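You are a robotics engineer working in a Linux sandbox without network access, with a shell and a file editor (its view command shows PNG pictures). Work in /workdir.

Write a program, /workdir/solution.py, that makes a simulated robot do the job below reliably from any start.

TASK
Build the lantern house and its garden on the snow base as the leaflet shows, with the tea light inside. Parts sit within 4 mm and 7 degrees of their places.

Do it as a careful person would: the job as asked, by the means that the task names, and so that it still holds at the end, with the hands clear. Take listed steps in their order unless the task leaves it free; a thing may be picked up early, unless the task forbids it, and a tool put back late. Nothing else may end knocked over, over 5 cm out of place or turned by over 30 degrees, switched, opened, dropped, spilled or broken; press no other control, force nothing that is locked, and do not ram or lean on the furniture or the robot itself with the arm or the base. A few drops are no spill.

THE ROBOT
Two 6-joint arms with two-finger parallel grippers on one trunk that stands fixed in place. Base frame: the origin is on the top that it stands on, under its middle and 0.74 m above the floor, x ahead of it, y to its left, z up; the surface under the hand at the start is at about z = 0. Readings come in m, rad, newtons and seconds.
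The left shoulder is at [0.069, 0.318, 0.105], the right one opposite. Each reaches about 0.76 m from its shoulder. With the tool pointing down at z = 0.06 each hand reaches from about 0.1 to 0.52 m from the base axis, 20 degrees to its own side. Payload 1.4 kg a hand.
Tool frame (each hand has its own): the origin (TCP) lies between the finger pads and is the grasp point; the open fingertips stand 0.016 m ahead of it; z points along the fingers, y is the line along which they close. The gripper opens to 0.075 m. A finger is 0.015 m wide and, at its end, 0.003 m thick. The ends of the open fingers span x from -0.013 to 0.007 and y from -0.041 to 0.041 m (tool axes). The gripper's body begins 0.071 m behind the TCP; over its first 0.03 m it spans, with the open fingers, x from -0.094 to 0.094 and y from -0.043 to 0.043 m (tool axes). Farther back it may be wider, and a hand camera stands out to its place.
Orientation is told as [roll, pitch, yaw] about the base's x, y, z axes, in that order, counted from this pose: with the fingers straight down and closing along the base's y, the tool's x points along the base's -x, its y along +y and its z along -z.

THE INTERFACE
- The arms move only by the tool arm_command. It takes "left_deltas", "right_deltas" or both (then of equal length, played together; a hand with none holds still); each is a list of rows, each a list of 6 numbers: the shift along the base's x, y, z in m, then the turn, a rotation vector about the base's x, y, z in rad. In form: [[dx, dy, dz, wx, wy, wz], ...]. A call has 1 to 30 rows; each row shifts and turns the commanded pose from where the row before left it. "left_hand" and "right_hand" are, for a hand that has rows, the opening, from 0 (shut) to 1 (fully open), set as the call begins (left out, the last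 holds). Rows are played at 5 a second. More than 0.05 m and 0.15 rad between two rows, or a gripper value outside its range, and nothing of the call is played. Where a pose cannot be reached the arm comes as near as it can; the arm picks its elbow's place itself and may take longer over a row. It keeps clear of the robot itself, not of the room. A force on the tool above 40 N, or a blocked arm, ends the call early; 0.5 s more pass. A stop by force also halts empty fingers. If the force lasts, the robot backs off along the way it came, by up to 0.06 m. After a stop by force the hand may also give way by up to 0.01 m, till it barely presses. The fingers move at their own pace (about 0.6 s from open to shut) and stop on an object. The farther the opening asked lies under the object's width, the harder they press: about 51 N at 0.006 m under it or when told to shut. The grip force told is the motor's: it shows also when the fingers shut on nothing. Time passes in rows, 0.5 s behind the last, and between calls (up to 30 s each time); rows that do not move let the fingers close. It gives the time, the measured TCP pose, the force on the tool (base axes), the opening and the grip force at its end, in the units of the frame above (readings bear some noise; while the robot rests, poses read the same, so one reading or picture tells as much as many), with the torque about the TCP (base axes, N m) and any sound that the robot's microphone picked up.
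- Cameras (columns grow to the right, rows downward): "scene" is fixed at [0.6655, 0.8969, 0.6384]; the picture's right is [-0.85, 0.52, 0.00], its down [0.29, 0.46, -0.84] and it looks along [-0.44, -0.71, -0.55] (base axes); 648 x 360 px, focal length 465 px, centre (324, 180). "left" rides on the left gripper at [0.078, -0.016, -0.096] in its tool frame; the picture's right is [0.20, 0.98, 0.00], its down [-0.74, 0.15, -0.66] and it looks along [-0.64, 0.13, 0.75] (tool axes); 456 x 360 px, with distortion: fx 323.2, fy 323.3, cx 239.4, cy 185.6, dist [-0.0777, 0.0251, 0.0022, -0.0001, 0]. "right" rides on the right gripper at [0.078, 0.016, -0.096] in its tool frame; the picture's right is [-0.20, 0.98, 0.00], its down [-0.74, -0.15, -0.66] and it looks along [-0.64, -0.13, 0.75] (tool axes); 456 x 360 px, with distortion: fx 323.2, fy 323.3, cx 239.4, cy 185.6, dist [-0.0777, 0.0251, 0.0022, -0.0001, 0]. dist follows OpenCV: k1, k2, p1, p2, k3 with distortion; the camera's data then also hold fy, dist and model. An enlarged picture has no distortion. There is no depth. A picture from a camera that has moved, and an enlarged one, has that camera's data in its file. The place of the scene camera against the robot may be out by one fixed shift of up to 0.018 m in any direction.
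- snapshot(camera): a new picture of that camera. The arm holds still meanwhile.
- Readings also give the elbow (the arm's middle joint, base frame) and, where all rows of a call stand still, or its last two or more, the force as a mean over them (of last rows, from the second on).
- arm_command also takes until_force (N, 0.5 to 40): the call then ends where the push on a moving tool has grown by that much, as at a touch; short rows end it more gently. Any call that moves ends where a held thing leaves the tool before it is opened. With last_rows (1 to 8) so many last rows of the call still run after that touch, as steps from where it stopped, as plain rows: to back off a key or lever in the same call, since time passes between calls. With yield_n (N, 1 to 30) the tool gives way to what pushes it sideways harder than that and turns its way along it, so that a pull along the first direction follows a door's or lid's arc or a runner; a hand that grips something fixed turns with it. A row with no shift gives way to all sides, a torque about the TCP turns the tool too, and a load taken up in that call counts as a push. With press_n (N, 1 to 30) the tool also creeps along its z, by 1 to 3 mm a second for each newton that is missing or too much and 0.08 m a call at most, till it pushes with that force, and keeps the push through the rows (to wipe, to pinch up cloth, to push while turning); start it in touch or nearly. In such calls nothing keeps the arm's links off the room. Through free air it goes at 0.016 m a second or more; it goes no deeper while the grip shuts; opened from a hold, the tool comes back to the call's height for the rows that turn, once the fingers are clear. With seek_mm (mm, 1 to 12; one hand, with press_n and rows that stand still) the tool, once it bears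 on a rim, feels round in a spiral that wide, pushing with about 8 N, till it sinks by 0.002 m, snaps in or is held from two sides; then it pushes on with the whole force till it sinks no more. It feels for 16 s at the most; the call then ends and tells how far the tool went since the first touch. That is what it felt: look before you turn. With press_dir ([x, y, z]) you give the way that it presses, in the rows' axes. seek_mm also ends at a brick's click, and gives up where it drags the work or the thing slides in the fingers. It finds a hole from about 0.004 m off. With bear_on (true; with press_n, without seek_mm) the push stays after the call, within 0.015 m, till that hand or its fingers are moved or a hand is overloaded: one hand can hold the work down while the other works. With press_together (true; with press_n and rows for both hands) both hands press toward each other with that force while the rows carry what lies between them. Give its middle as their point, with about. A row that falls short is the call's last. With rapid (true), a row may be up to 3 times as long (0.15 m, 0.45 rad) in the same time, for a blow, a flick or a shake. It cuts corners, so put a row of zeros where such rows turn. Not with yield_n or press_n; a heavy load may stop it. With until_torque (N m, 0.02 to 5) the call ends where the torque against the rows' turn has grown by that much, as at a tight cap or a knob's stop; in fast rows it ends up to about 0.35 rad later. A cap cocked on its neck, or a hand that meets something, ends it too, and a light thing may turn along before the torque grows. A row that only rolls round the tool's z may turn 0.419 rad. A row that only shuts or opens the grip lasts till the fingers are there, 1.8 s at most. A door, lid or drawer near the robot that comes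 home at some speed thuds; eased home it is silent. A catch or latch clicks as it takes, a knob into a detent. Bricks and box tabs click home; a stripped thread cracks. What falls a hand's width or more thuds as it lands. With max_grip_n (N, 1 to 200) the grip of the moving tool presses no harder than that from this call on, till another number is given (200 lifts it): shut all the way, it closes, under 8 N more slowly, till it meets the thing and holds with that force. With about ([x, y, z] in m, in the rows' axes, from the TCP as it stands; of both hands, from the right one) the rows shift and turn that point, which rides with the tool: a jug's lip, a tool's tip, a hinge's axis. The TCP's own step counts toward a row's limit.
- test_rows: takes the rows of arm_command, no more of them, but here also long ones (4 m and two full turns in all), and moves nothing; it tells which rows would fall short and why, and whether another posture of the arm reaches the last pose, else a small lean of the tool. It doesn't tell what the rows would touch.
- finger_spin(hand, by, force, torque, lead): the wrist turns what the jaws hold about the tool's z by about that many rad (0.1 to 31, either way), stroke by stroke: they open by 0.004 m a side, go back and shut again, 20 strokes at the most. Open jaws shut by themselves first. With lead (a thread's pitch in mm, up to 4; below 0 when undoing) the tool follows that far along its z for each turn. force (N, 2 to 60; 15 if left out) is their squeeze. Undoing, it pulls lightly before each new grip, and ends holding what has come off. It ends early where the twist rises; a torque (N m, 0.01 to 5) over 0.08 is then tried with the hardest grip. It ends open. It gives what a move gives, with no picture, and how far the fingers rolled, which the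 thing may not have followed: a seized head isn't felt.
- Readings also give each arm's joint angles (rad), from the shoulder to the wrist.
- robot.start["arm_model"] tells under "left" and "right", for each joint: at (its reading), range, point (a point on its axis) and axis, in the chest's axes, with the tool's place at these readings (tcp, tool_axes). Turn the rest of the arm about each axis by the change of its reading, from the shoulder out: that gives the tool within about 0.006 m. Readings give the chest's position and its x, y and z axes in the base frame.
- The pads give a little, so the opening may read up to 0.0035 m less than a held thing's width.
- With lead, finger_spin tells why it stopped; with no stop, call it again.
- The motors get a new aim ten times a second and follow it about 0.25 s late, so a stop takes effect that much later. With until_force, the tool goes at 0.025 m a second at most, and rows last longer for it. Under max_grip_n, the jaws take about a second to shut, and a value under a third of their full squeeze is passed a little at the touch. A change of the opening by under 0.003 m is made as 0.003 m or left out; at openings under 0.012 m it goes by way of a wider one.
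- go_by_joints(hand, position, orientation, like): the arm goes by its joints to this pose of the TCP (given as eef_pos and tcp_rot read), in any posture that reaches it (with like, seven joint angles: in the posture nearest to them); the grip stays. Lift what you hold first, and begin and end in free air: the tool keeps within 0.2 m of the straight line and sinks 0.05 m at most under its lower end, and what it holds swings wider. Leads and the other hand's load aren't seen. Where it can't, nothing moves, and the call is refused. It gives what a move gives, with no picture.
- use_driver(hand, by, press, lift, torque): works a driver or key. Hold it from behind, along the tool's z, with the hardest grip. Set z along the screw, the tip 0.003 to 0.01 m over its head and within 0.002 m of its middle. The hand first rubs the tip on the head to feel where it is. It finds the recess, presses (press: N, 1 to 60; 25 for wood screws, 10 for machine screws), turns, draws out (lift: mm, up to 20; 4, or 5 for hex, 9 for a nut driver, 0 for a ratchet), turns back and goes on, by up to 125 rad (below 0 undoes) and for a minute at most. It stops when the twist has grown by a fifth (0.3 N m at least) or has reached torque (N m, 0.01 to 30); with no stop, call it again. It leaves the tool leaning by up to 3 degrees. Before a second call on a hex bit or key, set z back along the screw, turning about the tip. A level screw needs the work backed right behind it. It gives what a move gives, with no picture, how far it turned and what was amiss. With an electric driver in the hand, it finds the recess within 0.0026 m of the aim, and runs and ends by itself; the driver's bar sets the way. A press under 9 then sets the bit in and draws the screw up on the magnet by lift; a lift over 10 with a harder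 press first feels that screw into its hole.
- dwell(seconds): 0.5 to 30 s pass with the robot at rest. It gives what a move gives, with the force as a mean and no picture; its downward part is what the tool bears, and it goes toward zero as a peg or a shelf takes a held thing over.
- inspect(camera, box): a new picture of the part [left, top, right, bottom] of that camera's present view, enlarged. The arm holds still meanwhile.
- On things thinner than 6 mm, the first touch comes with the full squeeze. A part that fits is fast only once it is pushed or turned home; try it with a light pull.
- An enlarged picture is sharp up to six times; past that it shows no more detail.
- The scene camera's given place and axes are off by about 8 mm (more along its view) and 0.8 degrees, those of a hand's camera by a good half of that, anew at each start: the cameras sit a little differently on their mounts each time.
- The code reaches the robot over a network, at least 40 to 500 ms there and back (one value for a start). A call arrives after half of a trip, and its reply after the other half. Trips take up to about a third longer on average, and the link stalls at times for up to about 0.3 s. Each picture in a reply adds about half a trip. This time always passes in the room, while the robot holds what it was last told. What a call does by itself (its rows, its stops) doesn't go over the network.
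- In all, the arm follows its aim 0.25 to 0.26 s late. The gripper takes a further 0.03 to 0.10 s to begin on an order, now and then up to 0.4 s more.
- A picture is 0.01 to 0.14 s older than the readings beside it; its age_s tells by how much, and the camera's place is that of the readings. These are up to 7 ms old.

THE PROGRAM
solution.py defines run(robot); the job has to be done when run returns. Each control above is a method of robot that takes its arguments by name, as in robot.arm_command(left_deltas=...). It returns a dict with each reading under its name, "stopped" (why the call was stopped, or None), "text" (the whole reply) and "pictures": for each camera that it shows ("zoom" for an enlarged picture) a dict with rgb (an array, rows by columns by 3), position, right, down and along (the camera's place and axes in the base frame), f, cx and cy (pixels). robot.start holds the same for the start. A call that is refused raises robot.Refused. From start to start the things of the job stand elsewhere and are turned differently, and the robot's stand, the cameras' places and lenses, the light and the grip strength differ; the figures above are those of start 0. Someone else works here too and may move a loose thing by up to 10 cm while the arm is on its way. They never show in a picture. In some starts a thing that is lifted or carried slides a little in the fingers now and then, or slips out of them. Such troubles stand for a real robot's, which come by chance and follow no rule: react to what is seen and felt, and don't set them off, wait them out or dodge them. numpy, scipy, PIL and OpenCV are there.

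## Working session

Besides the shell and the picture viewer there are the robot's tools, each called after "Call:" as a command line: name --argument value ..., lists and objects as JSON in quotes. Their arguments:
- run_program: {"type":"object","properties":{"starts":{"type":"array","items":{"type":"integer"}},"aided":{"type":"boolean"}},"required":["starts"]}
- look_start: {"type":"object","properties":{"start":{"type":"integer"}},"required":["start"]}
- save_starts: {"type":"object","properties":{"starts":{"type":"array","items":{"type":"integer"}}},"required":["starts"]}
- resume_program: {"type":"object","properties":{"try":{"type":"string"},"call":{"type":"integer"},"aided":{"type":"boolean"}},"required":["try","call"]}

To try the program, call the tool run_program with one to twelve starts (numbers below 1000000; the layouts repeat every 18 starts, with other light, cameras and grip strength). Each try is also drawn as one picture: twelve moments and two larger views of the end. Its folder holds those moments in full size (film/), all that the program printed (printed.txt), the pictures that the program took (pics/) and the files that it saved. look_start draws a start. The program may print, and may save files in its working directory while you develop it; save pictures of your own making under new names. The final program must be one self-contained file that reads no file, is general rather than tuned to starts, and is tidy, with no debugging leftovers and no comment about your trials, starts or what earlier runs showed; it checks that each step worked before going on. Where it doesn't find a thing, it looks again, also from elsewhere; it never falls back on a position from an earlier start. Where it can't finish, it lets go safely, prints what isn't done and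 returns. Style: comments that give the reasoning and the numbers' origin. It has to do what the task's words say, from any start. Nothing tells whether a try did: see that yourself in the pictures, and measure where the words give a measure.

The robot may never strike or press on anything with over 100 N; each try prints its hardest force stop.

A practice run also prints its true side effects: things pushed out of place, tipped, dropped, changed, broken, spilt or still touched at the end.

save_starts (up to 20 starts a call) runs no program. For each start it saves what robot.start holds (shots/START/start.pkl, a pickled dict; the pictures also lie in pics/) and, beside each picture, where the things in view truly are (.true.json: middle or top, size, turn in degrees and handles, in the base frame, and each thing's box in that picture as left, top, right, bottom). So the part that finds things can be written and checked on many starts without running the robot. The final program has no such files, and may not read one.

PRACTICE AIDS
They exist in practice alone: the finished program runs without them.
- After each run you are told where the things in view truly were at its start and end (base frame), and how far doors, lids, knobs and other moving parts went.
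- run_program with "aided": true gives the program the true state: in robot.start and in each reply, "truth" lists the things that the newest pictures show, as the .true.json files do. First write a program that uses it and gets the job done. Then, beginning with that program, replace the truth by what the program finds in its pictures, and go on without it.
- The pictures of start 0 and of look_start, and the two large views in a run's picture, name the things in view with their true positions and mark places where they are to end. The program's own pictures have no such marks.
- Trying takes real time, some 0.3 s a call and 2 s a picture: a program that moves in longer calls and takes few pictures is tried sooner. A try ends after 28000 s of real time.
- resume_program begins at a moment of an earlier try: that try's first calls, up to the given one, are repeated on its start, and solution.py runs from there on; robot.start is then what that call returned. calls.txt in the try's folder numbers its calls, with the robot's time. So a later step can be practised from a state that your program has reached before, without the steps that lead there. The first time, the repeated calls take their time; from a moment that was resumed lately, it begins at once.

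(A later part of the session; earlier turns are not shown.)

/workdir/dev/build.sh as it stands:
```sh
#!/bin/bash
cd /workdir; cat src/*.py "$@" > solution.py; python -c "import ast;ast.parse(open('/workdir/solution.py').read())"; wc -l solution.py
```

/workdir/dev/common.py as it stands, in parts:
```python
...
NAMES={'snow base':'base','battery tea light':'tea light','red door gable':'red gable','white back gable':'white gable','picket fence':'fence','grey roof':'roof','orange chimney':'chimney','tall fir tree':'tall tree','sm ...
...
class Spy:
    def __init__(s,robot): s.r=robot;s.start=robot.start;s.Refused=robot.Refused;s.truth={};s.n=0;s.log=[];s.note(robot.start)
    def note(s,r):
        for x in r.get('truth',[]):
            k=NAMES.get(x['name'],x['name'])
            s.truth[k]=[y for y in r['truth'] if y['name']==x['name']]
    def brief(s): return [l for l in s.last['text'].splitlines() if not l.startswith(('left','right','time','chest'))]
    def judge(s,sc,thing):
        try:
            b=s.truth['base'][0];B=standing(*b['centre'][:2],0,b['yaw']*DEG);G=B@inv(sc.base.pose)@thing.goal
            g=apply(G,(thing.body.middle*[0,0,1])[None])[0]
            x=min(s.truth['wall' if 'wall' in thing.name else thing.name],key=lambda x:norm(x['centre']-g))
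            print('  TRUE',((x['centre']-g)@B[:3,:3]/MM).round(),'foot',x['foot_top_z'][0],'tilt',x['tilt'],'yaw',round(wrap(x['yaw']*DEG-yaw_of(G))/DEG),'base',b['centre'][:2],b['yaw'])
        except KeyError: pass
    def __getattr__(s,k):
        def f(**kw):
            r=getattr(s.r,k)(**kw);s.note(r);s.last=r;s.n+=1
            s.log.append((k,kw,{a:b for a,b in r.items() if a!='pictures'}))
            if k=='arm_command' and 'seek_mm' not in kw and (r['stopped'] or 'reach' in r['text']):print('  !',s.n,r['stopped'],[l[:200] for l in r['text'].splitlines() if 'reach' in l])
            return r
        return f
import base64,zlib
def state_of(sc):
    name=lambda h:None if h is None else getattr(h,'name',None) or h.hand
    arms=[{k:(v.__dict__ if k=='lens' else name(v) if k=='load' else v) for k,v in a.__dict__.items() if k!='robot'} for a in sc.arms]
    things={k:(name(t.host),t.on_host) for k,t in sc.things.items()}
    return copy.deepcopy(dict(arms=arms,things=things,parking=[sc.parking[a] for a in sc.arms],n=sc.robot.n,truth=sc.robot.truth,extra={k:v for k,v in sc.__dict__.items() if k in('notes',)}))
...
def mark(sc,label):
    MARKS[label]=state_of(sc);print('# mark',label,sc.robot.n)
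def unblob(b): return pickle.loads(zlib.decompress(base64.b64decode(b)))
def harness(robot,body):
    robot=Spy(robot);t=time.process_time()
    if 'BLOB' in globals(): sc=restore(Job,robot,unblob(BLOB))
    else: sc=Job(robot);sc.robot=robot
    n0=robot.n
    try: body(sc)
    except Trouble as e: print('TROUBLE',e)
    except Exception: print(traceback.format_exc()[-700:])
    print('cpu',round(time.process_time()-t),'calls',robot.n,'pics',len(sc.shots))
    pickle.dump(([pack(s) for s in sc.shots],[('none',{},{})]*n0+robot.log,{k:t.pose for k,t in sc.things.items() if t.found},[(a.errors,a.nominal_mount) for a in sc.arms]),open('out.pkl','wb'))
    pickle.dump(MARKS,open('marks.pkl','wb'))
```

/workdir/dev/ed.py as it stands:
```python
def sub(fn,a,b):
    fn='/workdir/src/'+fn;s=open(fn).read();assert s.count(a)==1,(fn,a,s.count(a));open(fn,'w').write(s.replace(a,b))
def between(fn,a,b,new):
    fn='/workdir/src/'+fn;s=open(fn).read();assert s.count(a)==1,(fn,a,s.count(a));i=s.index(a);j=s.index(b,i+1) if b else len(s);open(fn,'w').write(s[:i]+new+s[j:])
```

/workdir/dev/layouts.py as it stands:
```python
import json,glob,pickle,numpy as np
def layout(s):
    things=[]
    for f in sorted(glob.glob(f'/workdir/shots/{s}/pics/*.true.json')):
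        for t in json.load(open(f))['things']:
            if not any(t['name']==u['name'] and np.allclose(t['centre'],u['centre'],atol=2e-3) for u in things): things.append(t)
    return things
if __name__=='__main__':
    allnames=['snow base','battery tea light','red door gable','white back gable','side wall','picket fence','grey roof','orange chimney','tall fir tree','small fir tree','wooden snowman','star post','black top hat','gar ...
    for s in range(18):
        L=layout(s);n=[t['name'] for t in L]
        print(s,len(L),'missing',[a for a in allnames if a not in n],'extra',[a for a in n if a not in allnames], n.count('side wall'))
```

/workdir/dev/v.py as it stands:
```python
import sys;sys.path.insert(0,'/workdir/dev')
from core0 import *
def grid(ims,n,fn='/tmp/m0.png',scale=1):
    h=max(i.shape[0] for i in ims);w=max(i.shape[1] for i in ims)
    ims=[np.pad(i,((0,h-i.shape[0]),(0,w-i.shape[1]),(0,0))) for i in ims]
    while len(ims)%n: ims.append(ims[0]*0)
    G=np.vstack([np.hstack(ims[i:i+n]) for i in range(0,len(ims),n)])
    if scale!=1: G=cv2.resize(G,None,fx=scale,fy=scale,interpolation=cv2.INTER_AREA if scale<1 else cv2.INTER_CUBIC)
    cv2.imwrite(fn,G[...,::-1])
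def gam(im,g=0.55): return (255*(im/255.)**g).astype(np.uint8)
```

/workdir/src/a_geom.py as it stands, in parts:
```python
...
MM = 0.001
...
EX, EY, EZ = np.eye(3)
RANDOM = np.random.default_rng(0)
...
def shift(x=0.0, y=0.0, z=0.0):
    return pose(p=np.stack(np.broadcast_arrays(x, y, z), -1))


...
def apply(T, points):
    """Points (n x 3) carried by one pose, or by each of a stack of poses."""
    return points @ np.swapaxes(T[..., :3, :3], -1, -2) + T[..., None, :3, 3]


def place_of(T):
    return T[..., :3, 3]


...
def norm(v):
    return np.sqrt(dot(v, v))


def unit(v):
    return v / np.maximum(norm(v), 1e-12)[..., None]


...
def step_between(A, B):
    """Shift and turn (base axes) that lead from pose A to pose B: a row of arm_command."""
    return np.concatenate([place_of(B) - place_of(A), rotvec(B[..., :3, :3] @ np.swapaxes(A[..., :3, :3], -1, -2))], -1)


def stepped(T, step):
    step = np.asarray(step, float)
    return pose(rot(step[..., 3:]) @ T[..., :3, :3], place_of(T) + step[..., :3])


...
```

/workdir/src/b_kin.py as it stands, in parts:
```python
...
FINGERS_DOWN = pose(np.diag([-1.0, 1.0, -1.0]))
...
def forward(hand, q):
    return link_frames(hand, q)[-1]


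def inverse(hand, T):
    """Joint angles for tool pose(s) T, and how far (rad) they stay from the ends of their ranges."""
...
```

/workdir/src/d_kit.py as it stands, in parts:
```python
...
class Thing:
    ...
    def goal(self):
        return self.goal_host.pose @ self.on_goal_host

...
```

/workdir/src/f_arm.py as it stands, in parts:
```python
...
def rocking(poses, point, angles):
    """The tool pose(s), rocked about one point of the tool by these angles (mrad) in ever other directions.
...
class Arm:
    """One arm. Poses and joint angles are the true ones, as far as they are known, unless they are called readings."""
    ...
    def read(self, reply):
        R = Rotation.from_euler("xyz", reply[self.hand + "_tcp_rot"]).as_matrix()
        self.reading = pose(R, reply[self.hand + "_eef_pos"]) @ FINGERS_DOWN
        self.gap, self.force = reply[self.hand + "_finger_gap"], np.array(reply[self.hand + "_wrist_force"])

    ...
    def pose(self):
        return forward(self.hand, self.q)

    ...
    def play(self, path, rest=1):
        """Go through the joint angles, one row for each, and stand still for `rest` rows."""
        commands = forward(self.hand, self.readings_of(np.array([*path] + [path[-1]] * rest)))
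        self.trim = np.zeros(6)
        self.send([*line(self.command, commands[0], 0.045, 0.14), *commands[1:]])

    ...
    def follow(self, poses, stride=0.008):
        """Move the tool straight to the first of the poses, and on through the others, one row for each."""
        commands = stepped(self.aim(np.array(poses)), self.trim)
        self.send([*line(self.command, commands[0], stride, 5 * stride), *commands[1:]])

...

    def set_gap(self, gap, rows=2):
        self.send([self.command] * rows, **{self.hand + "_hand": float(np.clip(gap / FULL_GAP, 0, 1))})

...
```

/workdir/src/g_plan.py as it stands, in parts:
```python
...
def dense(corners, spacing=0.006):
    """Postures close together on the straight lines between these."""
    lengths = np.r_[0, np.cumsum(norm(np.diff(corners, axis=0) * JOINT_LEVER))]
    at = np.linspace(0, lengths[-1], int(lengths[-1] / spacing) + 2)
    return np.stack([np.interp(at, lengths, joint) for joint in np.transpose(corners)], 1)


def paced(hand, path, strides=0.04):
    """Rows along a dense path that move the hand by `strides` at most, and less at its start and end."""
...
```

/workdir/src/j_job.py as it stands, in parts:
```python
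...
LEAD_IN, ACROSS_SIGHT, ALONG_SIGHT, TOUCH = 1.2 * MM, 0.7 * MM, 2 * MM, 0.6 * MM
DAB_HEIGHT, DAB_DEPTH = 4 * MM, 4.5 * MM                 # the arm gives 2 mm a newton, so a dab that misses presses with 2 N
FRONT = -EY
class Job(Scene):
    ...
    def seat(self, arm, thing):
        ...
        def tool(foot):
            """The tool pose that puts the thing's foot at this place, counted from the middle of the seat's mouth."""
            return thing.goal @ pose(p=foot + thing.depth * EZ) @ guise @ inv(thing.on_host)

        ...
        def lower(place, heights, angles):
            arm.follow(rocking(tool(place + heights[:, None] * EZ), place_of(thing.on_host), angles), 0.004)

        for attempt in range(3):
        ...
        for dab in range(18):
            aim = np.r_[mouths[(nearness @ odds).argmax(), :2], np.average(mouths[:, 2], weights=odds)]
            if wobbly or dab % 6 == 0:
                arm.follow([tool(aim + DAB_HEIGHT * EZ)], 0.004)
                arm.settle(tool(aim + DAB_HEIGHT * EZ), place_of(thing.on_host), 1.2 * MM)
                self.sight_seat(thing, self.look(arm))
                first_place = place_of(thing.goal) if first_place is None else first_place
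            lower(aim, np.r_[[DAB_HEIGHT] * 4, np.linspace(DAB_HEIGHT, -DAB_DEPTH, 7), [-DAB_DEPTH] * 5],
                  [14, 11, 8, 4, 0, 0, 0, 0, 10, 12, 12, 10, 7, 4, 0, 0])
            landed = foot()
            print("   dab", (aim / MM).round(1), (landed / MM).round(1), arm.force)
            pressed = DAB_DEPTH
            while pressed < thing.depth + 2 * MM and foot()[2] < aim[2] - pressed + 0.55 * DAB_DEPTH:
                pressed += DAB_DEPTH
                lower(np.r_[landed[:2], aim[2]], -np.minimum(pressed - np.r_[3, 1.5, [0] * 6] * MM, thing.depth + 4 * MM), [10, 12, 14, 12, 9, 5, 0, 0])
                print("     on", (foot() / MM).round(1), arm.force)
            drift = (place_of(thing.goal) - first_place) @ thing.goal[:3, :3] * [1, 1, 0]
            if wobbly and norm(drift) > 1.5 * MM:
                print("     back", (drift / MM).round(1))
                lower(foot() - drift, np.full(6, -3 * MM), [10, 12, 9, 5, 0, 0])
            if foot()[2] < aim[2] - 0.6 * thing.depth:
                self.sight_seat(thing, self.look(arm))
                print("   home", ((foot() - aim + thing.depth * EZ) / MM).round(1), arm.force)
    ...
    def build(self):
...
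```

View /workdir/runs/024_start1/film.png

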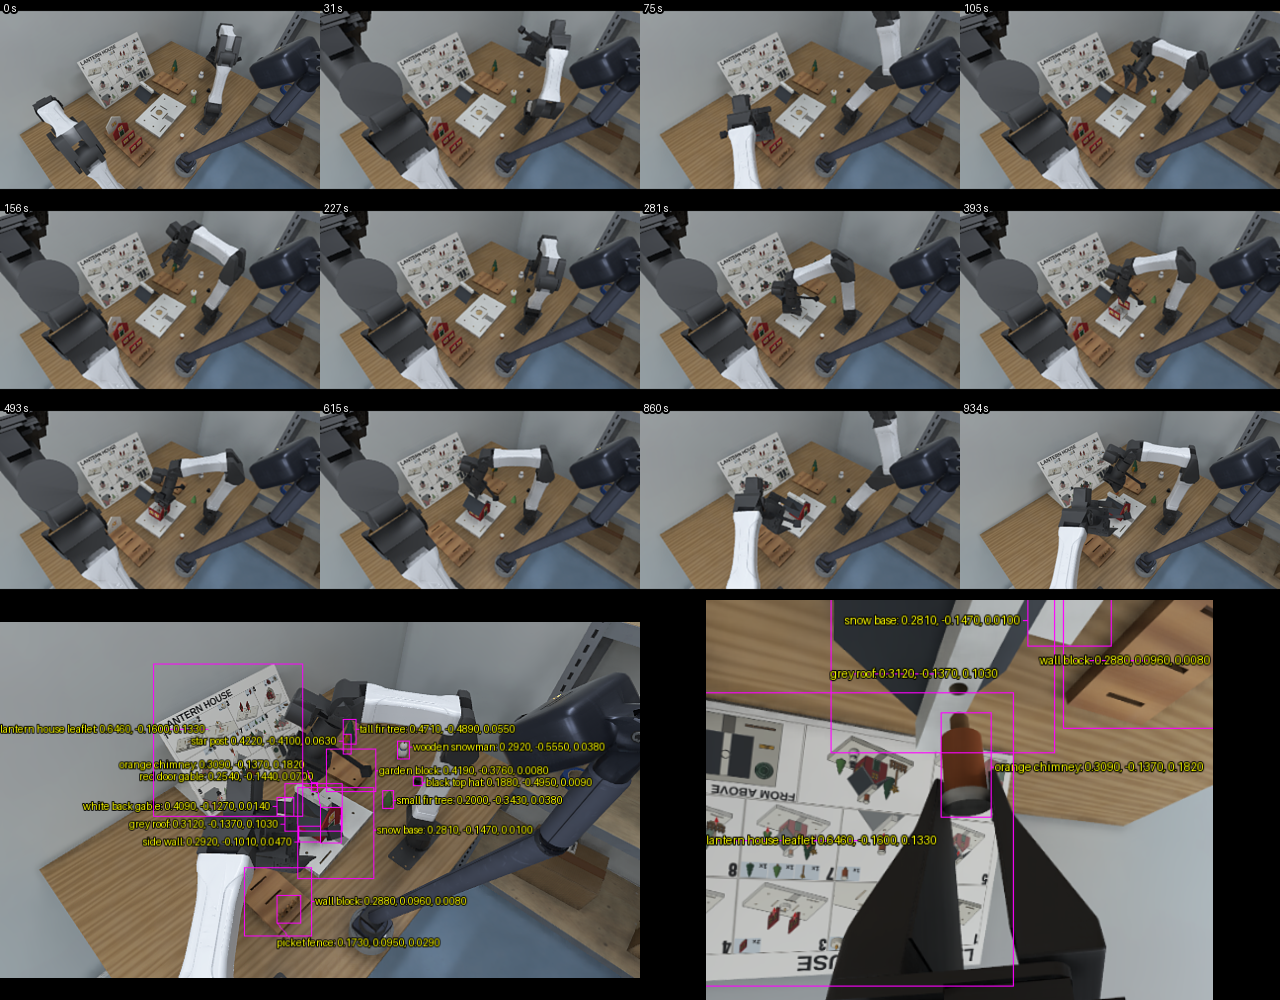

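```bash
cd /workdir/dev && cat > /tmp/h.py <<'E'
import sys;sys.path.insert(0,'/workdir/dev')
from lib import *
def jac(h,q):
    T=forward(h,q);return np.stack([step_between(T,forward(h,q+1e-5*e))/1e-5 for e in np.eye(6)],1)
for d,h in (('023_start1','right'),('022_start1','right')):
    shots,log,P,E=pickle.load(open(f'/workdir/runs/{d}/out.pkl','rb'))
    M=pickle.load(open(f'/workdir/runs/{d}/marks.pkl','rb'));m=min(M.values(),key=lambda m:m['n'])
    def rd(r): return pose(Rotation.from_euler('xyz',r[h+'_tcp_rot']).as_matrix(),r[h+'_eef_pos'])@FINGERS_DOWN
    C=[x for x in m['arms'] if x['hand']==h][0]['command'];L=[];TAU=[];Q=[]
    for i,(k,kw,r) in enumerate(log,1):
        if h+'_deltas' not in kw or i<=m['n']: continue
        for row in kw[h+'_deltas']: C=stepped(C,np.round(row,4))
        qc,qr=inverse(h,C)[0],inverse(h,rd(r))[0]
        if np.abs(kw[h+'_deltas'][-1]).max()>1e-4: continue
        L.append(qc-qr);TAU.append(jac(h,qr).T@np.r_[r[h+'_wrist_force'],r[h+'_moment']]);Q.append(qr)
    L,TAU=np.array(L),np.array(TAU)
    for j in range(6):
        a=np.polyfit(L[:,j],TAU[:,j],1);print(d,j,'k',round(-a[0],1),'corr',round(np.corrcoef(L[:,j],TAU[:,j])[0,1],2),'lag sd',round(L[:,j].std()*1e3,1),'tau sd',round(TAU[:,j].std(),3),len(L))
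E
python /tmp/h.py
```

```text
023_start1 0 k 7.8 corr -0.11 lag sd 2.3 tau sd 0.16 224
023_start1 1 k 49.1 corr -0.77 lag sd 6.7 tau sd 0.425 224
023_start1 2 k 57.9 corr -0.72 lag sd 6.4 tau sd 0.518 224
023_start1 3 k 4.4 corr -0.09 lag sd 4.0 tau sd 0.186 224
023_start1 4 k -2.3 corr 0.1 lag sd 4.2 tau sd 0.093 224
023_start1 5 k 0.7 corr -0.07 lag sd 3.2 tau sd 0.034 224
022_start1 0 k 10.8 corr -0.15 lag sd 2.7 tau sd 0.199 65
022_start1 1 k 46.9 corr -0.66 lag sd 5.7 tau sd 0.404 65
022_start1 2 k 49.9 corr -0.63 lag sd 6.5 tau sd 0.52 65
022_start1 3 k -2.0 corr 0.08 lag sd 7.2 tau sd 0.189 65
022_start1 4 k -6.6 corr 0.27 lag sd 3.9 tau sd 0.093 65
022_start1 5 k 2.7 corr -0.34 lag sd 5.0 tau sd 0.04 65
```

```bash
cd /workdir/dev && cat >> /tmp/h.py <<'E'
    if d.startswith('023'):
        Q=np.array(Q);sel=(np.abs(Q[:,1]+0.21)<0.05)&(np.abs(Q[:,0]-0.56)<0.05)
        con=sel&(Q[:,2]>1.765);free=sel&(Q[:,2]<1.76)
        print(con.sum(),free.sum())
        dl=L[con].mean(0)-L[free].mean(0);dt=TAU[con].mean(0)-TAU[free].mean(0)
        print('dlag',dl*1e3,'dtau',dt,'k',-dt/dl);print('free lag',L[free].mean(0)*1e3,L[free].std(0)*1e3,'tau',TAU[free].mean(0))
        J=jac(h,Q[con].mean(0));print(J[:3].round(3));print('wrench',np.linalg.solve(J.T,dt))
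E
python /tmp/h.py | sed -n 7,14p
```

```text
118 53
dlag [ 0.1694  9.0785 11.4142 -1.4075 -0.528   0.8796] dtau [-0.0215 -0.7762 -0.8755 -0.1255 -0.0168  0.0095] k [127.0749  85.4954  76.7017 -89.1768 -31.8405 -10.8209]
free lag [ -5.9908   3.0545 -12.8568   8.2285  -1.8646  -9.0951] [2.4672 2.3347 2.7804 2.9437 4.1354 2.4967] tau [-0.0103  0.0753  0.1393  0.0641  0.0113 -0.008 ]
[[-0.161  0.077 -0.142 -0.196  0.092 -0.024]
 [ 0.237  0.047 -0.088 -0.121 -0.138  0.037]
 [ 0.    -0.266 -0.324 -0.08  -0.011  0.003]]
wrench [-0.2051 -0.2204  2.9956 -0.0269  0.0376 -0.0024]
022_start1 0 k 10.8 corr -0.15 lag sd 2.7 tau sd 0.199 65
```

```bash
cd /workdir && cat > dev/e9.py <<'E'
def jacobian(hand, q):
    return step_between(forward(hand, q), forward(hand, q + 1e-5 * np.eye(6))).T / 1e-5
def axis_for(arm,point):
    T=arm.pose@pose(p=point);J=np.stack([step_between(T,forward(arm.hand,arm.q+1e-5*e)@pose(p=point))/1e-5 for e in np.eye(6)],1)
    W=unit(RANDOM.normal(size=(500,3)));dq=np.linalg.solve(J,np.c_[0*W,W].T).T
    s=np.abs(dq).min(1)/np.abs(dq).max(1)**0.5;k=s.argmax();return W[k]/np.median(np.abs(dq[k])),dq[k]/np.median(np.abs(dq[k]))
def alt(poses,point,angles,w):
    turns=np.array(angles)[:,None]/1000*w
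    return stepped(poses@pose(p=point),np.c_[0*turns,turns])@pose(p=-point)
def run(robot):
    robot=Spy(robot);arm=Arm(robot,'right');res={}
    arm.follow([shift(z=0.04)@arm.pose])
    point=np.array([0.015,0,0.045])
    for q in ([0.56,-0.21,1.74,1.12,1.5,0.02],[0.35,0.06,1.6,1.25,1.0,-1.2],[0.1,0.5,1.0,1.3,1.8,0.5]):
        arm.play(paced('right',dense([arm.q,q])),2);T0=arm.pose;w,dq=axis_for(arm,point);print(place_of(T0),w,dq)
        sg=lambda a:[x*(-1)**i for i,x in enumerate(a)]
        H=lambda n,m:np.r_[[4]*n,np.linspace(4,-4.5,7),[-4.5]*m]*MM
        pats={'settle':(np.zeros(8),(18,15,12,9,6,3,0,0),None),
         'B':(np.r_[[4]*5,np.linspace(4,-7,8)[1:],[-7]*6]*MM,[14,11,8,4]+[0]*6+[12,14,12,10,8,4,0,0],None),
         'C':(H(4,5),[14,11,8,4,0,0,0,0,10,12,12,10,7,4,0,0],None),
         'long':(H(2,7),[22,21,20,19,18,17,16,15,14,12,10,8,6,4,0,0],None),
         'alt':(H(2,7),sg([24,24,23,22,21,20,19,18,16,14,12,10,8,5,0,0]),w),
         'alt14':(H(2,7),sg([16,16,15,15,14,14,13,13,12,11,10,8,6,4,0,0]),w),
         'alt2':(H(2,7),[16,16,-14,-14,13,13,-12,-12,10,10,-8,-8,6,6,-3,0],w),
         'glide':(H(4,2),[14,11,8,4]+[0]*9,None)}
        for name,(h,a,ax) in pats.items():
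            E=[];L=[]
            for rep in range(6):
                T=shift(*RANDOM.normal(size=2)*2*MM,0)@T0;P=shift(z=h)@T
                arm.follow(rocking(P,point,a) if ax is None else alt(P,point,a,ax),0.004)
                E.append((apply(arm.pose,point[None])-apply(P[-1],point[None]))[0]/MM);L.append((inverse('right',arm.command)[0]-inverse('right',arm.reading)[0])*1e3)
            print(f'{name:7s}',np.mean(E,0).round(1),np.std(E,0).round(2),np.mean(L,0).round(),np.std(L,0).round(1))
E
dev/build.sh dev/common.py dev/e9.py
```

```text
1873 solution.py
```

Call:
run_program --starts '[1,4]' --aided true

```text
start 1: the program ran to its end; ended at 634 s after 148 calls; force stops 0; side effects: none; picture: runs/025_start1/film.png
truly, at the start (base frame, m): snow base middle [0.281, -0.147, 0.01], turned -85.0 degrees; battery tea light middle [0.246, -0.409, 0.019], turned 32.0 degrees; red door gable middle [0.338, 0.096, 0.066], turned -90.0 degrees; white back gable middle [0.393, 0.097, 0.066], turned -90.0 degrees; side wall middle [0.228, 0.096, 0.043], turned -90.0 degrees; side wall middle [0.283, 0.096, 0.043], turned -90.0 degrees; picket fence middle [0.173, 0.095, 0.029], turned -90.0 degrees; grey roof middle [0.455, -0.2, 0.04], turned 87.0 degrees; orange chimney middle [0.102, -0.104, 0.021], turned -180.0 degrees; tall fir tree middle [0.471, -0.489, 0.055], turned -111.0 degrees; small fir tree middle [0.2, -0.343, 0.038], turned 96.0 degrees; wooden snowman middle [0.292, -0.555, 0.038], turned -66.0 degrees; star post middle [0.422, -0.41, 0.063], turned -84.0 degrees; black top hat middle [0.188, -0.495, 0.009], turned 141.0 degrees; wall block middle [0.288, 0.096, 0.008], turned -90.0 degrees; garden block middle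 [0.419, -0.376, 0.008], turned -84.0 degrees
truly, at the end (base frame, m): snow base middle [0.281, -0.147, 0.01], turned -85.0 degrees; battery tea light middle [0.246, -0.409, 0.019], turned 32.0 degrees; red door gable middle [0.338, 0.096, 0.066], turned -90.0 degrees; white back gable middle [0.393, 0.097, 0.066], turned -90.0 degrees; side wall middle [0.228, 0.096, 0.043], turned -90.0 degrees; side wall middle [0.283, 0.096, 0.043], turned -90.0 degrees; picket fence middle [0.173, 0.095, 0.029], turned -90.0 degrees; grey roof middle [0.455, -0.2, 0.04], turned 87.0 degrees; orange chimney middle [0.102, -0.104, 0.021], turned -180.0 degrees; tall fir tree middle [0.471, -0.489, 0.055], turned -111.0 degrees; small fir tree middle [0.2, -0.343, 0.038], turned 96.0 degrees; star post middle [0.422, -0.41, 0.063], turned -84.0 degrees; garden block middle [0.419, -0.376, 0.008], turned -84.0 degrees; lantern house leaflet middle [0.646, -0.16, 0.133], turned -90.0 degrees; wall block middle [0.288, 0.096, 0.008], turned -90.0 degrees
  1.0266]
settle  [ 0.3 -0.1 -0.1] [0.36 0.18 0.25] [ 1. -1.  0.  0. -0.  1.] [1.6 1.2 2.  1.1 2.9 1.9]
B       [-0.2  0.1 -0.4] [0.28 0.5  0.35] [-0. -2.  1. -1.  0.  0.] [1.8 1.9 1.4 2.5 2.1 2.8]
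C       [-0.1 -0.4 -0.6] [0.25 0.3  0.36] [-0. -1. -1. -1. -2.  0.] [1.7 1.5 2.5 2.5 2.2 2.3]
long    [-0.4 -0.3 -0.8] [0.34 0.16 0.27] [ 0. -2. -0. -2.  0. -0.] [1.6 0.8 1.5 1.9 2.4 1. ]
alt     [-0.3 -0.4 -0.7] [0.21 0.21 0.08] [ 2. -3.  1. -3.  3.  2.] [1.1 1.5 1.5 1.7 2.1 0.8]
alt14   [-0.1  0.1 -0.5] [0.5  0.33 0.23] [ 2. -2. -0. -0.  4.  2.] [1.4 1.3 2.5 3.2 2.7 1.5]
alt2    [ 0.1  0.2 -0.5] [0.41 0.27 0.28] [ 1. -4.  2. -2.  3.  1.] [2.4 1.6 2.1 1.5 3.  1.2]
glide   [-0.3 -0.3 -0.6] [0.29 0.2  0.19] [ 2. -9.  8. -9.  4.  4.] [1.1 1.9 2.  2.2 1.7 1.5]
[ 0.3448 -0.1375  0.1723] [-0.8871 -1.068  -0.3282] [ 0.852  -0.9594  0.8576 -1.1512  1.4362  1.0406]
settle  [ 0.3 -0.4 -0.7] [0.35 0.41 0.28] [-3. -4.  4. -4. -6.  4.] [2.  1.4 1.6 2.1 2.  1.9]
B       [ 0.3 -0.4 -0.7] [0.43 0.43 0.4 ] [-2. -5.  5. -5. -6.  4.] [0.8 1.1 2.2 3.3 1.  2.4]
C       [-0.3 -0.6 -1.1] [0.26 0.2  0.36] [-2. -4.  2. -4. -6.  4.] [0.9 2.  3.4 3.8 0.8 2. ]
long    [-0.3 -0.6 -0.3] [0.26 0.17 0.62] [-3. -4.  6. -8. -6.  3.] [1.  1.5 2.7 1.9 1.7 1.4]
alt     [-0.2 -0.3 -0.5] [0.34 0.39 0.1 ] [-4. -6.  7. -7. -7.  1.] [1.1 1.3 1.8 2.4 1.3 1.5]
alt14   [-0.2 -0.6 -0.3] [0.29 0.26 0.07] [-3. -6.  8. -9. -6.  4.] [1.6 1.6 1.4 1.6 2.8 2.5]
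alt2    [-0.3 -0.2 -0.5] [0.37 0.21 0.44] [-5. -6.  7. -8. -8.  2.] [1.  1.1 1.7 2.1 1.3 2.4]
glide   [-0.2 -0.6 -1.1] [0.33 0.35 0.45] [ -2. -13.  14. -16.  -5.   7.] [1.5 2.2 3.9 3.9 1.4 1.5]
[ 0.4895 -0.2727  0.1749] [ 1.4825 -0.3192  0.6507] [-0.7988 -0.8306  1.2719 -1.0955 -1.8451 -0.9045]
settle  [-0.1 -0.2 -0.6] [0.22 0.15 1.03] [ 3. -7. 10. -8.  8.  8.] [0.8 0.6 4.3 3.  1.2 1.7]
B       [-0.3  0.1 -1.3] [0.27 0.34 0.9 ] [ 4. -7.  6. -6. 11.  7.] [0.5 2.9 4.4 3.4 1.5 0.7]
C       [-0.5  0.1 -0.9] [0.24 0.45 1.12] [ 4. -5.  5. -5. 10.  8.] [1.  2.2 2.  1.7 2.4 1.5]
long    [-0.4 -0.2 -0.4] [0.27 0.16 0.27] [  4.  -8.  12. -10.   9.   8.] [0.6 2.5 4.4 2.7 1.8 1. ]
alt     [-0.4  0.4 -0.2] [0.47 0.25 0.61] [  3.  -7.  12. -10.   9.   8.] [0.6 1.8 4.1 2.  1.6 1.4]
alt14   [-0.4 -0.2 -1. ] [0.32 0.62 1.12] [  3. -11.  15. -12.   7.   6.] [1.5 3.  3.3 2.3 2.4 2.5]
alt2    [-0.5  0.  -0.9] [0.23 0.71 1.12] [ 4. -8. 10. -8. 11. 10.] [0.9 2.1 3.  2.6 3.3 1.7]
glide   [-0.5 -0.4 -2.6] [0.21 0.43 0.32] [  4. -18.  20. -17.  10.  10.] [0.6 1.3 2.6 2.3 2.7 1.4]

start 4: the program ran to its end; ended at 632 s after 148 calls; force stops 0; side effects: none; picture: runs/025_start4/film.png
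truly, at the start (base frame, m): snow base middle [0.305, -0.064, 0.01], turned -88.0 degrees; battery tea light middle [0.478, 0.017, 0.019], turned -135.0 degrees; red door gable middle [0.335, 0.221, 0.066], turned -64.0 degrees; white back gable middle [0.384, 0.245, 0.066], turned -64.0 degrees; side wall middle [0.237, 0.172, 0.043], turned -64.0 degrees; side wall middle [0.286, 0.196, 0.043], turned -64.0 degrees; picket fence middle [0.187, 0.147, 0.029], turned -64.0 degrees; grey roof middle [0.475, -0.115, 0.04], turned 95.0 degrees; orange chimney middle [0.371, -0.433, 0.021], turned 167.0 degrees; tall fir tree middle [0.443, -0.446, 0.055], turned -104.0 degrees; small fir tree middle [0.157, -0.072, 0.038], turned -39.0 degrees; wooden snowman middle [0.563, -0.322, 0.038], turned 106.0 degrees; star post middle [0.39, -0.31, 0.063], turned -90.0 degrees; black top hat middle [0.154, -0.4, 0.009], turned 152.0 degrees; wall block middle [0.29, 0.198, 0.008], turned -64.0 degrees; garden block middle [0.39, -0.275, 0.008], turned -90.0 degrees
truly, at the end (base frame, m): snow base middle [0.305, -0.064, 0.01], turned -88.0 degrees; battery tea light middle [0.478, 0.017, 0.019], turned -135.0 degrees; red door gable middle [0.335, 0.221, 0.066], turned -64.0 degrees; white back gable middle [0.384, 0.245, 0.066], turned -64.0 degrees; side wall middle [0.237, 0.172, 0.043], turned -64.0 degrees; side wall middle [0.286, 0.196, 0.043], turned -64.0 degrees; picket fence middle [0.187, 0.147, 0.029], turned -64.0 degrees; grey roof middle [0.475, -0.115, 0.04], turned 95.0 degrees; orange chimney middle [0.371, -0.433, 0.021], turned 167.0 degrees; tall fir tree middle [0.443, -0.446, 0.055], turned -104.0 degrees; small fir tree middle [0.157, -0.072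, 0.038], turned -39.0 degrees; wooden snowman middle [0.563, -0.322, 0.038], turned 106.0 degrees; star post middle [0.39, -0.31, 0.063], turned -90.0 degrees; wall block middle [0.29, 0.198, 0.008], turned -64.0 degrees; garden block middle [0.39, -0.275, 0.008], turned -90.0 degrees; lantern house leaflet middle [0.646, -0.06, 0.133], turned -90.0 degrees
  1.128  -1.0056 -1.387  -0.8415]
settle  [-0.6 -0.2 -0.7] [0.44 0.43 0.27] [-0.  0. -2. -1.  0. -1.] [1.5 2.5 2.2 1.4 2.5 1.7]
B       [-0.5  0.3  0.2] [0.28 0.18 0.57] [-1. -2.  3. -4.  1. -1.] [0.7 0.5 2.2 2.2 0.9 1.9]
C       [-0.6 -0.  -0.1] [0.43 0.39 0.36] [-1.  1. -1. -1. -1. -2.] [1.7 1.2 2.  2.  2.5 2.3]
long    [-0.3  0.2 -0.4] [0.26 0.42 0.33] [-1.  0. -2.  1. -1. -2.] [1.  1.8 2.2 1.7 1.8 1.4]
alt     [ 0.3  0.3 -0.2] [0.17 0.47 0.32] [-0. -2.  1.  0.  0. -1.] [2.3 2.9 2.7 3.1 1.8 1.5]
alt14   [-0.2  0.1  0.3] [0.36 0.26 0.14] [ 1. -1.  2. -2.  3.  0.] [1.2 2.  2.1 1.9 1.1 1.5]
alt2    [-0.2  0.3 -0.2] [0.7  0.48 0.42] [ 1.  2. -3.  2.  3.  0.] [3.2 1.9 1.8 0.7 3.4 2.5]
glide   [-0.7 -0.1 -0. ] [0.44 0.38 0.47] [ 3. -4.  5. -7.  5. -1.] [1.9 1.8 3.2 1.9 0.8 2.2]
[ 0.3445 -0.1364  0.1733] [-0.8953 -1.0779 -0.3313] [ 0.8647 -0.9591  0.8575 -1.1504  1.46    1.0409]
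settle  [-0.3  0.3 -0.7] [0.43 0.24 0.64] [-1. -3.  1. -2.  0. -1.] [1.3 1.2 2.  2.  1.7 1.7]
B       [-0.5 -0.1 -0.2] [0.2  0.24 0.29] [-1. -3.  4. -6. -1.  0.] [1.  1.1 1.7 2.5 1.6 3.1]
C       [-0.7 -0.1 -0.3] [0.65 0.1  0.6 ] [-0. -3.  3. -6.  1.  3.] [0.7 2.1 3.9 4.4 1.9 2.2]
long    [-0.7  0.2 -0. ] [0.42 0.23 0.31] [-1. -4.  5. -7. -0.  2.] [1.4 2.4 2.7 2.8 2.3 2.3]
alt     [-0.3  0.1 -0.2] [0.46 0.29 0.3 ] [ 0. -4.  3. -4.  1.  1.] [2.2 1.8 2.8 2.1 2.2 2.2]
alt14   [-0.3 -0.1 -0.2] [0.46 0.47 0.41] [ 0. -5.  5. -6.  1.  2.] [1.4 1.2 2.3 2.7 1.2 1.1]
alt2    [-0.6  0.3 -0.3] [0.41 0.54 0.23] [-0. -2.  1. -3.  2.  2.] [2.4 1.9 2.6 3.3 2.  3.7]
glide   [-0.8 -0.2  0.2] [0.35 0.41 0.58] [  1.  -6.   7. -11.   2.   3.] [1.  1.9 2.3 2.6 1.4 1.3]
[ 0.4897 -0.2725  0.176 ] [ 1.4891 -0.3206  0.6536] [-0.8066 -0.8347  1.27   -1.1012 -1.8609 -0.8988]
settle  [-0.3 -0.1 -0.6] [0.22 0.56 1.13] [ 1.  0. -3.  1.  2.  4.] [1.7 4.4 7.4 5.6 1.2 0.7]
B       [-0.2  0.1 -0.2] [0.34 0.52 0.63] [ 1.  3. -6.  4.  3.  4.] [1.  2.9 4.6 3.2 2.7 2.3]
C       [-0.4  0.4 -1.1] [0.54 0.19 0.68] [ 0.  2. -7.  5.  4.  3.] [1.  1.3 2.7 1.6 1.9 2. ]
long    [-0.1  0.1 -0.3] [0.23 0.2  0.91] [ 1.  2. -4.  3.  4.  4.] [1.2 1.1 2.9 2.3 2.2 1. ]
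alt     [-0.2  0.2 -0.3] [0.33 0.3  0.5 ] [ 2.  0. -1.  0.  5.  3.] [1.2 2.8 6.3 4.7 2.1 1.4]
alt14   [-0.   0.1 -0. ] [0.4  0.43 0.77] [ 2. -1.  1. -1.  5.  3.] [0.8 2.2 5.6 3.9 1.7 0.7]
alt2    [-0.2  0.4 -1. ] [0.26 0.39 1.08] [ 1. -2. -0. -0.  6.  2.] [1.1 3.5 4.  2.9 2.3 0.9]
glide   [-1.  -0.2 -2.2] [0.28 0.4  0.49] [ 3. -6.  3. -6.  6.  3.] [0.9 3.2 5.  3.5 1.9 1.2]
```

```bash
cd /workdir/dev && cat > /tmp/h.py <<'E'
import sys;sys.path.insert(0,'/workdir/dev')
from lib import *
for n in (1,4):
    d='025_start%d'%n;h='right'
    shots,log,P,E=pickle.load(open(f'/workdir/runs/{d}/out.pkl','rb'));st=pickle.load(open(f'/workdir/shots/{n}/start.pkl','rb'))
    def rd(r): return pose(Rotation.from_euler('xyz',r[h+'_tcp_rot']).as_matrix(),r[h+'_eef_pos'])@FINGERS_DOWN
    def test(name,f):
        C=rd(st);out=[]
        for i,(k,kw,r) in enumerate(log,1):
            if h+'_deltas' not in kw: continue
            for row in f(np.array(kw[h+'_deltas'])): C=stepped(C,row)
            out.append(step_between(rd(r),C)*1e3)
        out=np.array(out);print(name,[out[a:a+24].mean(0).round().astype(int).tolist() for a in range(2,146,24)])
    test('raw',lambda x:x)
    test('r3',lambda x:np.c_[x[:,:3],x[:,3:].round(3)])
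    for t in(1e-3,3e-3): test('dead%g'%t,lambda x:np.c_[x[:,:3],x[:,3:]*(norm(x[:,3:])>t)[:,None]])
E
python /tmp/h.py
```

```text
Traceback (most recent call last):
  File "/tmp/h.py", line 5, in <module>
    shots,log,P,E=pickle.load(open(f'/workdir/runs/{d}/out.pkl','rb'));st=pickle.load(open(f'/workdir/shots/{n}/start.pkl','rb'))
                              ~~~~^^^^^^^^^^^^^^^^^^^^^^^^^^^^^^^^^^^
FileNotFoundError: [Errno 2] No such file or directory: '/workdir/runs/025_start1/out.pkl'
```

```bash
cd /workdir/dev && python - <<'E'
from ed import *
sub('f_arm.py','''    def set_gap(self''','''    def downward(self, point):
        """How the command has to move, for each metre that it sinks, so that this point of the tool pushes straight down.

        The three big joints are equally stiff springs (80 N m a radian), and they give more readily one way than another."""
        levers = (apply(forward(self.hand, self.q + 1e-4 * np.eye(6)[:3]), point[None]) - apply(self.pose, point[None]))[:, 0]
        give = levers[:, 2] @ levers
        return -give / give[2]

    def set_gap(self''')
sub('j_job.py','''            arm.follow(rocking(tool(place + heights[:, None] * EZ), place_of(thing.on_host), angles), 0.004)
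''','''            pivot, presses = place_of(thing.on_host), np.clip(-heights, 0, DAB_DEPTH)[:, None]
            sideways = arm.downward(pivot) @ thing.goal[:3, :3] * [1, 1, 0]
            arm.follow(rocking(tool(place + heights[:, None] * EZ + presses * sideways), pivot, angles), 0.004)
''')
sub('j_job.py','DAB_HEIGHT, DAB_DEPTH = 4 * MM, 4.5 * MM ','DAB_HEIGHT, DAB_DEPTH = 4 * MM, 5.5 * MM ')
sub('j_job.py','''[14, 11, 8, 4, 0, 0, 0, 0, 10, 12, 12, 10, 7, 4, 0, 0])''','''[14, 11, 8, 4, 0, 0, 0, 0, 12, 14, 14, 12, 9, 5, 0, 0])''')
sub('j_job.py','''pressed - np.r_[3, 1.5, [0] * 6] * MM''','''pressed - np.r_[3.6, 1.8, [0] * 6] * MM''')
s=open('common.py').read()
s=s.replace('''            s.truth[k]=[y for y in r['truth'] if y['name']==x['name']]
''','''            s.truth[k]=[y for y in r['truth'] if y['name']==x['name']]
        sc=s.__dict__.get('sc')
        if sc is None: return
        for x in r.get('truth',[]):
            k=NAMES.get(x['name'],x['name']);c=np.array(x['centre']);held=[a.load.name for a in sc.arms if a.load]
            if k=='wall':
                if not s.done.get('right wall'): continue
                k=min(('left wall','right wall'),key=lambda n:norm(place_of(sc.things[n].goal)-c))
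            if k in held or k not in sc.things or (k==s.current and k not in s.seen): s.seen.pop(k,None);continue
            if k in s.seen and (norm(c-s.seen[k][0])>0.0025 or abs(x['tilt']-s.seen[k][1])>3):
                print('  WATCH',s.n+1,k,s.seen[k],'->',c,x['tilt'],x['yaw'])
                if s.done.get(k) and norm(c-s.done[k])>0.008: s.damaged=k
                s.seen[k]=(c,x['tilt'])
            s.seen.setdefault(k,(c,x['tilt']))
''')
s=s.replace("s.n=0;s.log=[];","s.n=0;s.log=[];s.seen={};s.done={};s.current=None;s.damaged=None;")
s=s.replace("            print('  TRUE',","            s.done[thing.name]=list(x['centre']);s.seen[thing.name]=(np.array(x['centre']),x['tilt'])\n            print('  TRUE',")
s=s.replace("            return r\n        return f","            if s.damaged and not globals().get('GO_ON'): raise RuntimeError('damaged '+s.damaged)\n            return r\n        return f")
s=s.replace("MARKS[label]=state_of(sc);","MARKS[label]=state_of(sc);sc.robot.current=label if label in sc.things else sc.robot.current;")
s=s.replace("    n0=robot.n\n","    n0=robot.n;robot.sc=sc\n")
open('common.py','w').write(s)
E
cat > e7.py <<'E'
def body(sc):
    if 'BLOB' in globals():
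        for t in sc.things.values():
            if t.grips and t.host is t.goal_host: print(t.name,end='');sc.robot.judge(sc,t)
    sc.build()
def run(robot): harness(robot,body)
E
cd /workdir && sed -i 's/for _ in range(8):\n            try:/XX/' src/j_job.py && dev/build.sh dev/common.py dev/e7.py
```

```text
1872 solution.py
```

Call:
run_program --starts '[1,4]' --aided true

```text
start 1: the program ran to its end; ended at 1738 s after 516 calls; force stops 1, the hardest at 40 N; side effects: lh small is still touched; picture: runs/026_start1/film.png
truly, at the start (base frame, m): snow base middle [0.281, -0.147, 0.01], turned -85.0 degrees; battery tea light middle [0.246, -0.409, 0.019], turned 32.0 degrees; red door gable middle [0.338, 0.096, 0.066], turned -90.0 degrees; white back gable middle [0.393, 0.097, 0.066], turned -90.0 degrees; side wall middle [0.228, 0.096, 0.043], turned -90.0 degrees; side wall middle [0.283, 0.096, 0.043], turned -90.0 degrees; picket fence middle [0.173, 0.095, 0.029], turned -90.0 degrees; grey roof middle [0.455, -0.2, 0.04], turned 87.0 degrees; orange chimney middle [0.102, -0.104, 0.021], turned -180.0 degrees; tall fir tree middle [0.471, -0.489, 0.055], turned -111.0 degrees; small fir tree middle [0.2, -0.343, 0.038], turned 96.0 degrees; wooden snowman middle [0.292, -0.555, 0.038], turned -66.0 degrees; star post middle [0.422, -0.41, 0.063], turned -84.0 degrees; black top hat middle [0.188, -0.495, 0.009], turned 141.0 degrees; wall block middle [0.288, 0.096, 0.008], turned -90.0 degrees; garden block middle [0.419, -0.376, 0.008], turned -84.0 degrees
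truly, at the end (base frame, m): snow base middle [0.281, -0.147, 0.01], turned -85.0 degrees; red door gable middle [0.251, -0.144, 0.07], turned -85.0 degrees; side wall middle [0.292, -0.098, 0.047], turned -175.0 degrees; picket fence middle [0.174, 0.095, 0.029], turned -90.0 degrees; grey roof middle [0.29, -0.141, 0.113], turned 95.0 degrees; orange chimney middle [0.29, -0.141, 0.162], turned 139.0 degrees; tall fir tree middle [0.471, -0.489, 0.055], turned -111.0 degrees; small fir tree middle [0.248, -0.125, 0.205], turned 61.0 degrees; wooden snowman middle [0.292, -0.555, 0.038], turned -66.0 degrees; star post middle [0.254, -0.051, 0.067], turned 95.0 degrees; black top hat middle [0.188, -0.495, 0.009], turned 141.0 degrees; wall block middle [0.289, 0.096, 0.008], turned -90.0 degrees; garden block middle [0.419, -0.376, 0.008], turned -84.0 degrees; lantern house leaflet middle [0.646, -0.16, 0.133], turned -90.0 degrees
gain
  WATCH 408 small tree (array([ 0.289, -0.173,  0.202]), 40) -> [ 0.303 -0.293  0.729] 137 54.0
find small tree 0.07 0.0 [-0.046 -0.001 -0.   ]
find small tree 0.07 0.0 [-0.051  0.037 -0.   ]
  WATCH 421 small tree (array([ 0.303, -0.293,  0.729]), 137) -> [ 0.301 -0.293  0.731] 138 54.0
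  WATCH 435 small tree (array([ 0.301, -0.293,  0.731]), 138) -> [ 0.085 -0.043  0.232] 40 -17.0
  WATCH 436 small tree (array([ 0.085, -0.043,  0.232]), 40) -> [ 0.075 -0.047  0.225] 41 -11.0
  WATCH 438 small tree (array([ 0.075, -0.047,  0.225]), 41) -> [ 0.18  -0.054  0.198] 31 167.0
  WATCH 439 small tree (array([ 0.18 , -0.054,  0.198]), 31) -> [ 0.187 -0.051  0.199] 31 163.0
the small tree is nowhere to be seen; trying again
  WATCH 441 small tree (array([ 0.187, -0.051,  0.199]), 31) -> [ 0.302 -0.294  0.73 ] 137 54.0
  WATCH 442 small tree (array([ 0.302, -0.294,  0.73 ]), 137) -> [ 0.3   -0.294  0.732] 138 54.0
find small tree 0.06 0 False
find small tree 0.05 0.01 [ 0.022  0.01  -0.   ]
find small tree 0.02 0.0 [ 0.016 -0.006 -0.001]
find small tree 0.03 0.03 [ 0.044 -0.045 -0.   ]
  WATCH 473 small tree (array([ 0.3  , -0.294,  0.732]), 138) -> [ 0.326 -0.103  0.24 ] 48 29.0
  WATCH 474 small tree (array([ 0.326, -0.103,  0.24 ]), 48) -> [ 0.324 -0.103  0.237] 48 28.0
  WATCH 476 small tree (array([ 0.324, -0.103,  0.237]), 48) -> [ 0.39  -0.155  0.209] 31 -136.0
  WATCH 477 small tree (array([ 0.39 , -0.155,  0.209]), 31) -> [ 0.431 -0.12   0.239] 48 -94.0
the small tree is nowhere to be seen; trying again
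  WATCH 479 small tree (array([ 0.431, -0.12 ,  0.239]), 48) -> [ 0.455 -0.145  0.151] 25 -145.0
find small tree 0.06 0.05 [-0.005  0.071 -0.001]
  WATCH 481 small tree (array([ 0.455, -0.145,  0.151]), 25) -> [ 0.3   -0.294  0.731] 138 54.0
find small tree 0.04 0.0 [ 0.011 -0.018 -0.002]
  WATCH 505 small tree (array([ 0.3  , -0.294,  0.731]), 138) -> [0.019 0.02  0.282] 43 106.0
  WATCH 508 small tree (array([0.019, 0.02 , 0.282]), 43) -> [0.037 0.055 0.16 ] 36 99.0
find small tree 0.07 0.06 [ 0.029  0.011 -0.   ]
  WATCH 510 small tree (array([0.037, 0.055, 0.16 ]), 36) -> [ 0.418 -0.129  0.273] 28 41.0
  WATCH 512 small tree (array([ 0.418, -0.129,  0.273]), 28) -> [0.062 0.009 0.153] 25 -121.0
find small tree 0.05 0.05 [0.01  0.028 0.   ]
  WATCH 515 small tree (array([0.062, 0.009, 0.153]), 25) -> [ 0.248 -0.125  0.205] 38 61.0
the small tree is nowhere to be seen; trying again
TROUBLE the small tree is not in its place
cpu 356 calls 516 pics 173

start 4: the program ran to its end; ended at 396 s after 84 calls; force stops 0; side effects: none; picture: runs/026_start4/film.png
truly, at the start (base frame, m): snow base middle [0.305, -0.064, 0.01], turned -88.0 degrees; battery tea light middle [0.478, 0.017, 0.019], turned -135.0 degrees; red door gable middle [0.335, 0.221, 0.066], turned -64.0 degrees; white back gable middle [0.384, 0.245, 0.066], turned -64.0 degrees; side wall middle [0.237, 0.172, 0.043], turned -64.0 degrees; side wall middle [0.286, 0.196, 0.043], turned -64.0 degrees; picket fence middle [0.187, 0.147, 0.029], turned -64.0 degrees; grey roof middle [0.475, -0.115, 0.04], turned 95.0 degrees; orange chimney middle [0.371, -0.433, 0.021], turned 167.0 degrees; tall fir tree middle [0.443, -0.446, 0.055], turned -104.0 degrees; small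 fir tree middle [0.157, -0.072, 0.038], turned -39.0 degrees; wooden snowman middle [0.563, -0.322, 0.038], turned 106.0 degrees; star post middle [0.39, -0.31, 0.063], turned -90.0 degrees; black top hat middle [0.154, -0.4, 0.009], turned 152.0 degrees; wall block middle [0.29, 0.198, 0.008], turned -64.0 degrees; garden block middle [0.39, -0.275, 0.008], turned -90.0 degrees
truly, at the end (base frame, m): snow base middle [0.305, -0.064, 0.01], turned -88.0 degrees; battery tea light middle [0.478, 0.017, 0.019], turned -135.0 degrees; red door gable middle [0.335, 0.221, 0.066], turned -64.0 degrees; white back gable middle [0.384, 0.245, 0.066], turned -64.0 degrees; side wall middle [0.237, 0.172, 0.043], turned -64.0 degrees; picket fence middle [0.187, 0.147, 0.029], turned -64.0 degrees; grey roof middle [0.475, -0.115, 0.04], turned 95.0 degrees; orange chimney middle [0.371, -0.433, 0.021], turned 167.0 degrees; small fir tree middle [0.157, -0.072, 0.038], turned -39.0 degrees; wooden snowman middle [0.563, -0.322, 0.038], turned 106.0 degrees; star post middle [0.39, -0.31, 0.063], turned -90.0 degrees; black top hat middle [0.154, -0.4, 0.009], turned 152.0 degrees; garden block middle [0.39, -0.275, 0.008], turned -90.0 degrees; lantern house leaflet middle [0.646, -0.06, 0.133], turned -90.0 degrees
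find rack 0.19 0.2 [-0.     0.002 -0.004]
find garden block 0.29 0.26 [ 0.    -0.     0.003]
find roof 0.35 0.38 [ 0.     0.    -0.001]
find tall tree 0.27 0.34 [-0.001 -0.001  0.001]
find small tree 0.26 0.28 [-0.005 -0.     0.   ]
find tea light 0.32 0.44 [-0.003 -0.001  0.002]
find snowman 0.09 0.15 [-0.032 -0.001  0.035]
find chimney 0.28 0.29 [-0.002  0.002  0.001]
find hat 0.18 0 False
find hat 0.15 0.05 [0.03  0.017 0.   ]
TROUBLE the hat is nowhere to be seen
cpu 152 calls 84 pics 36
```

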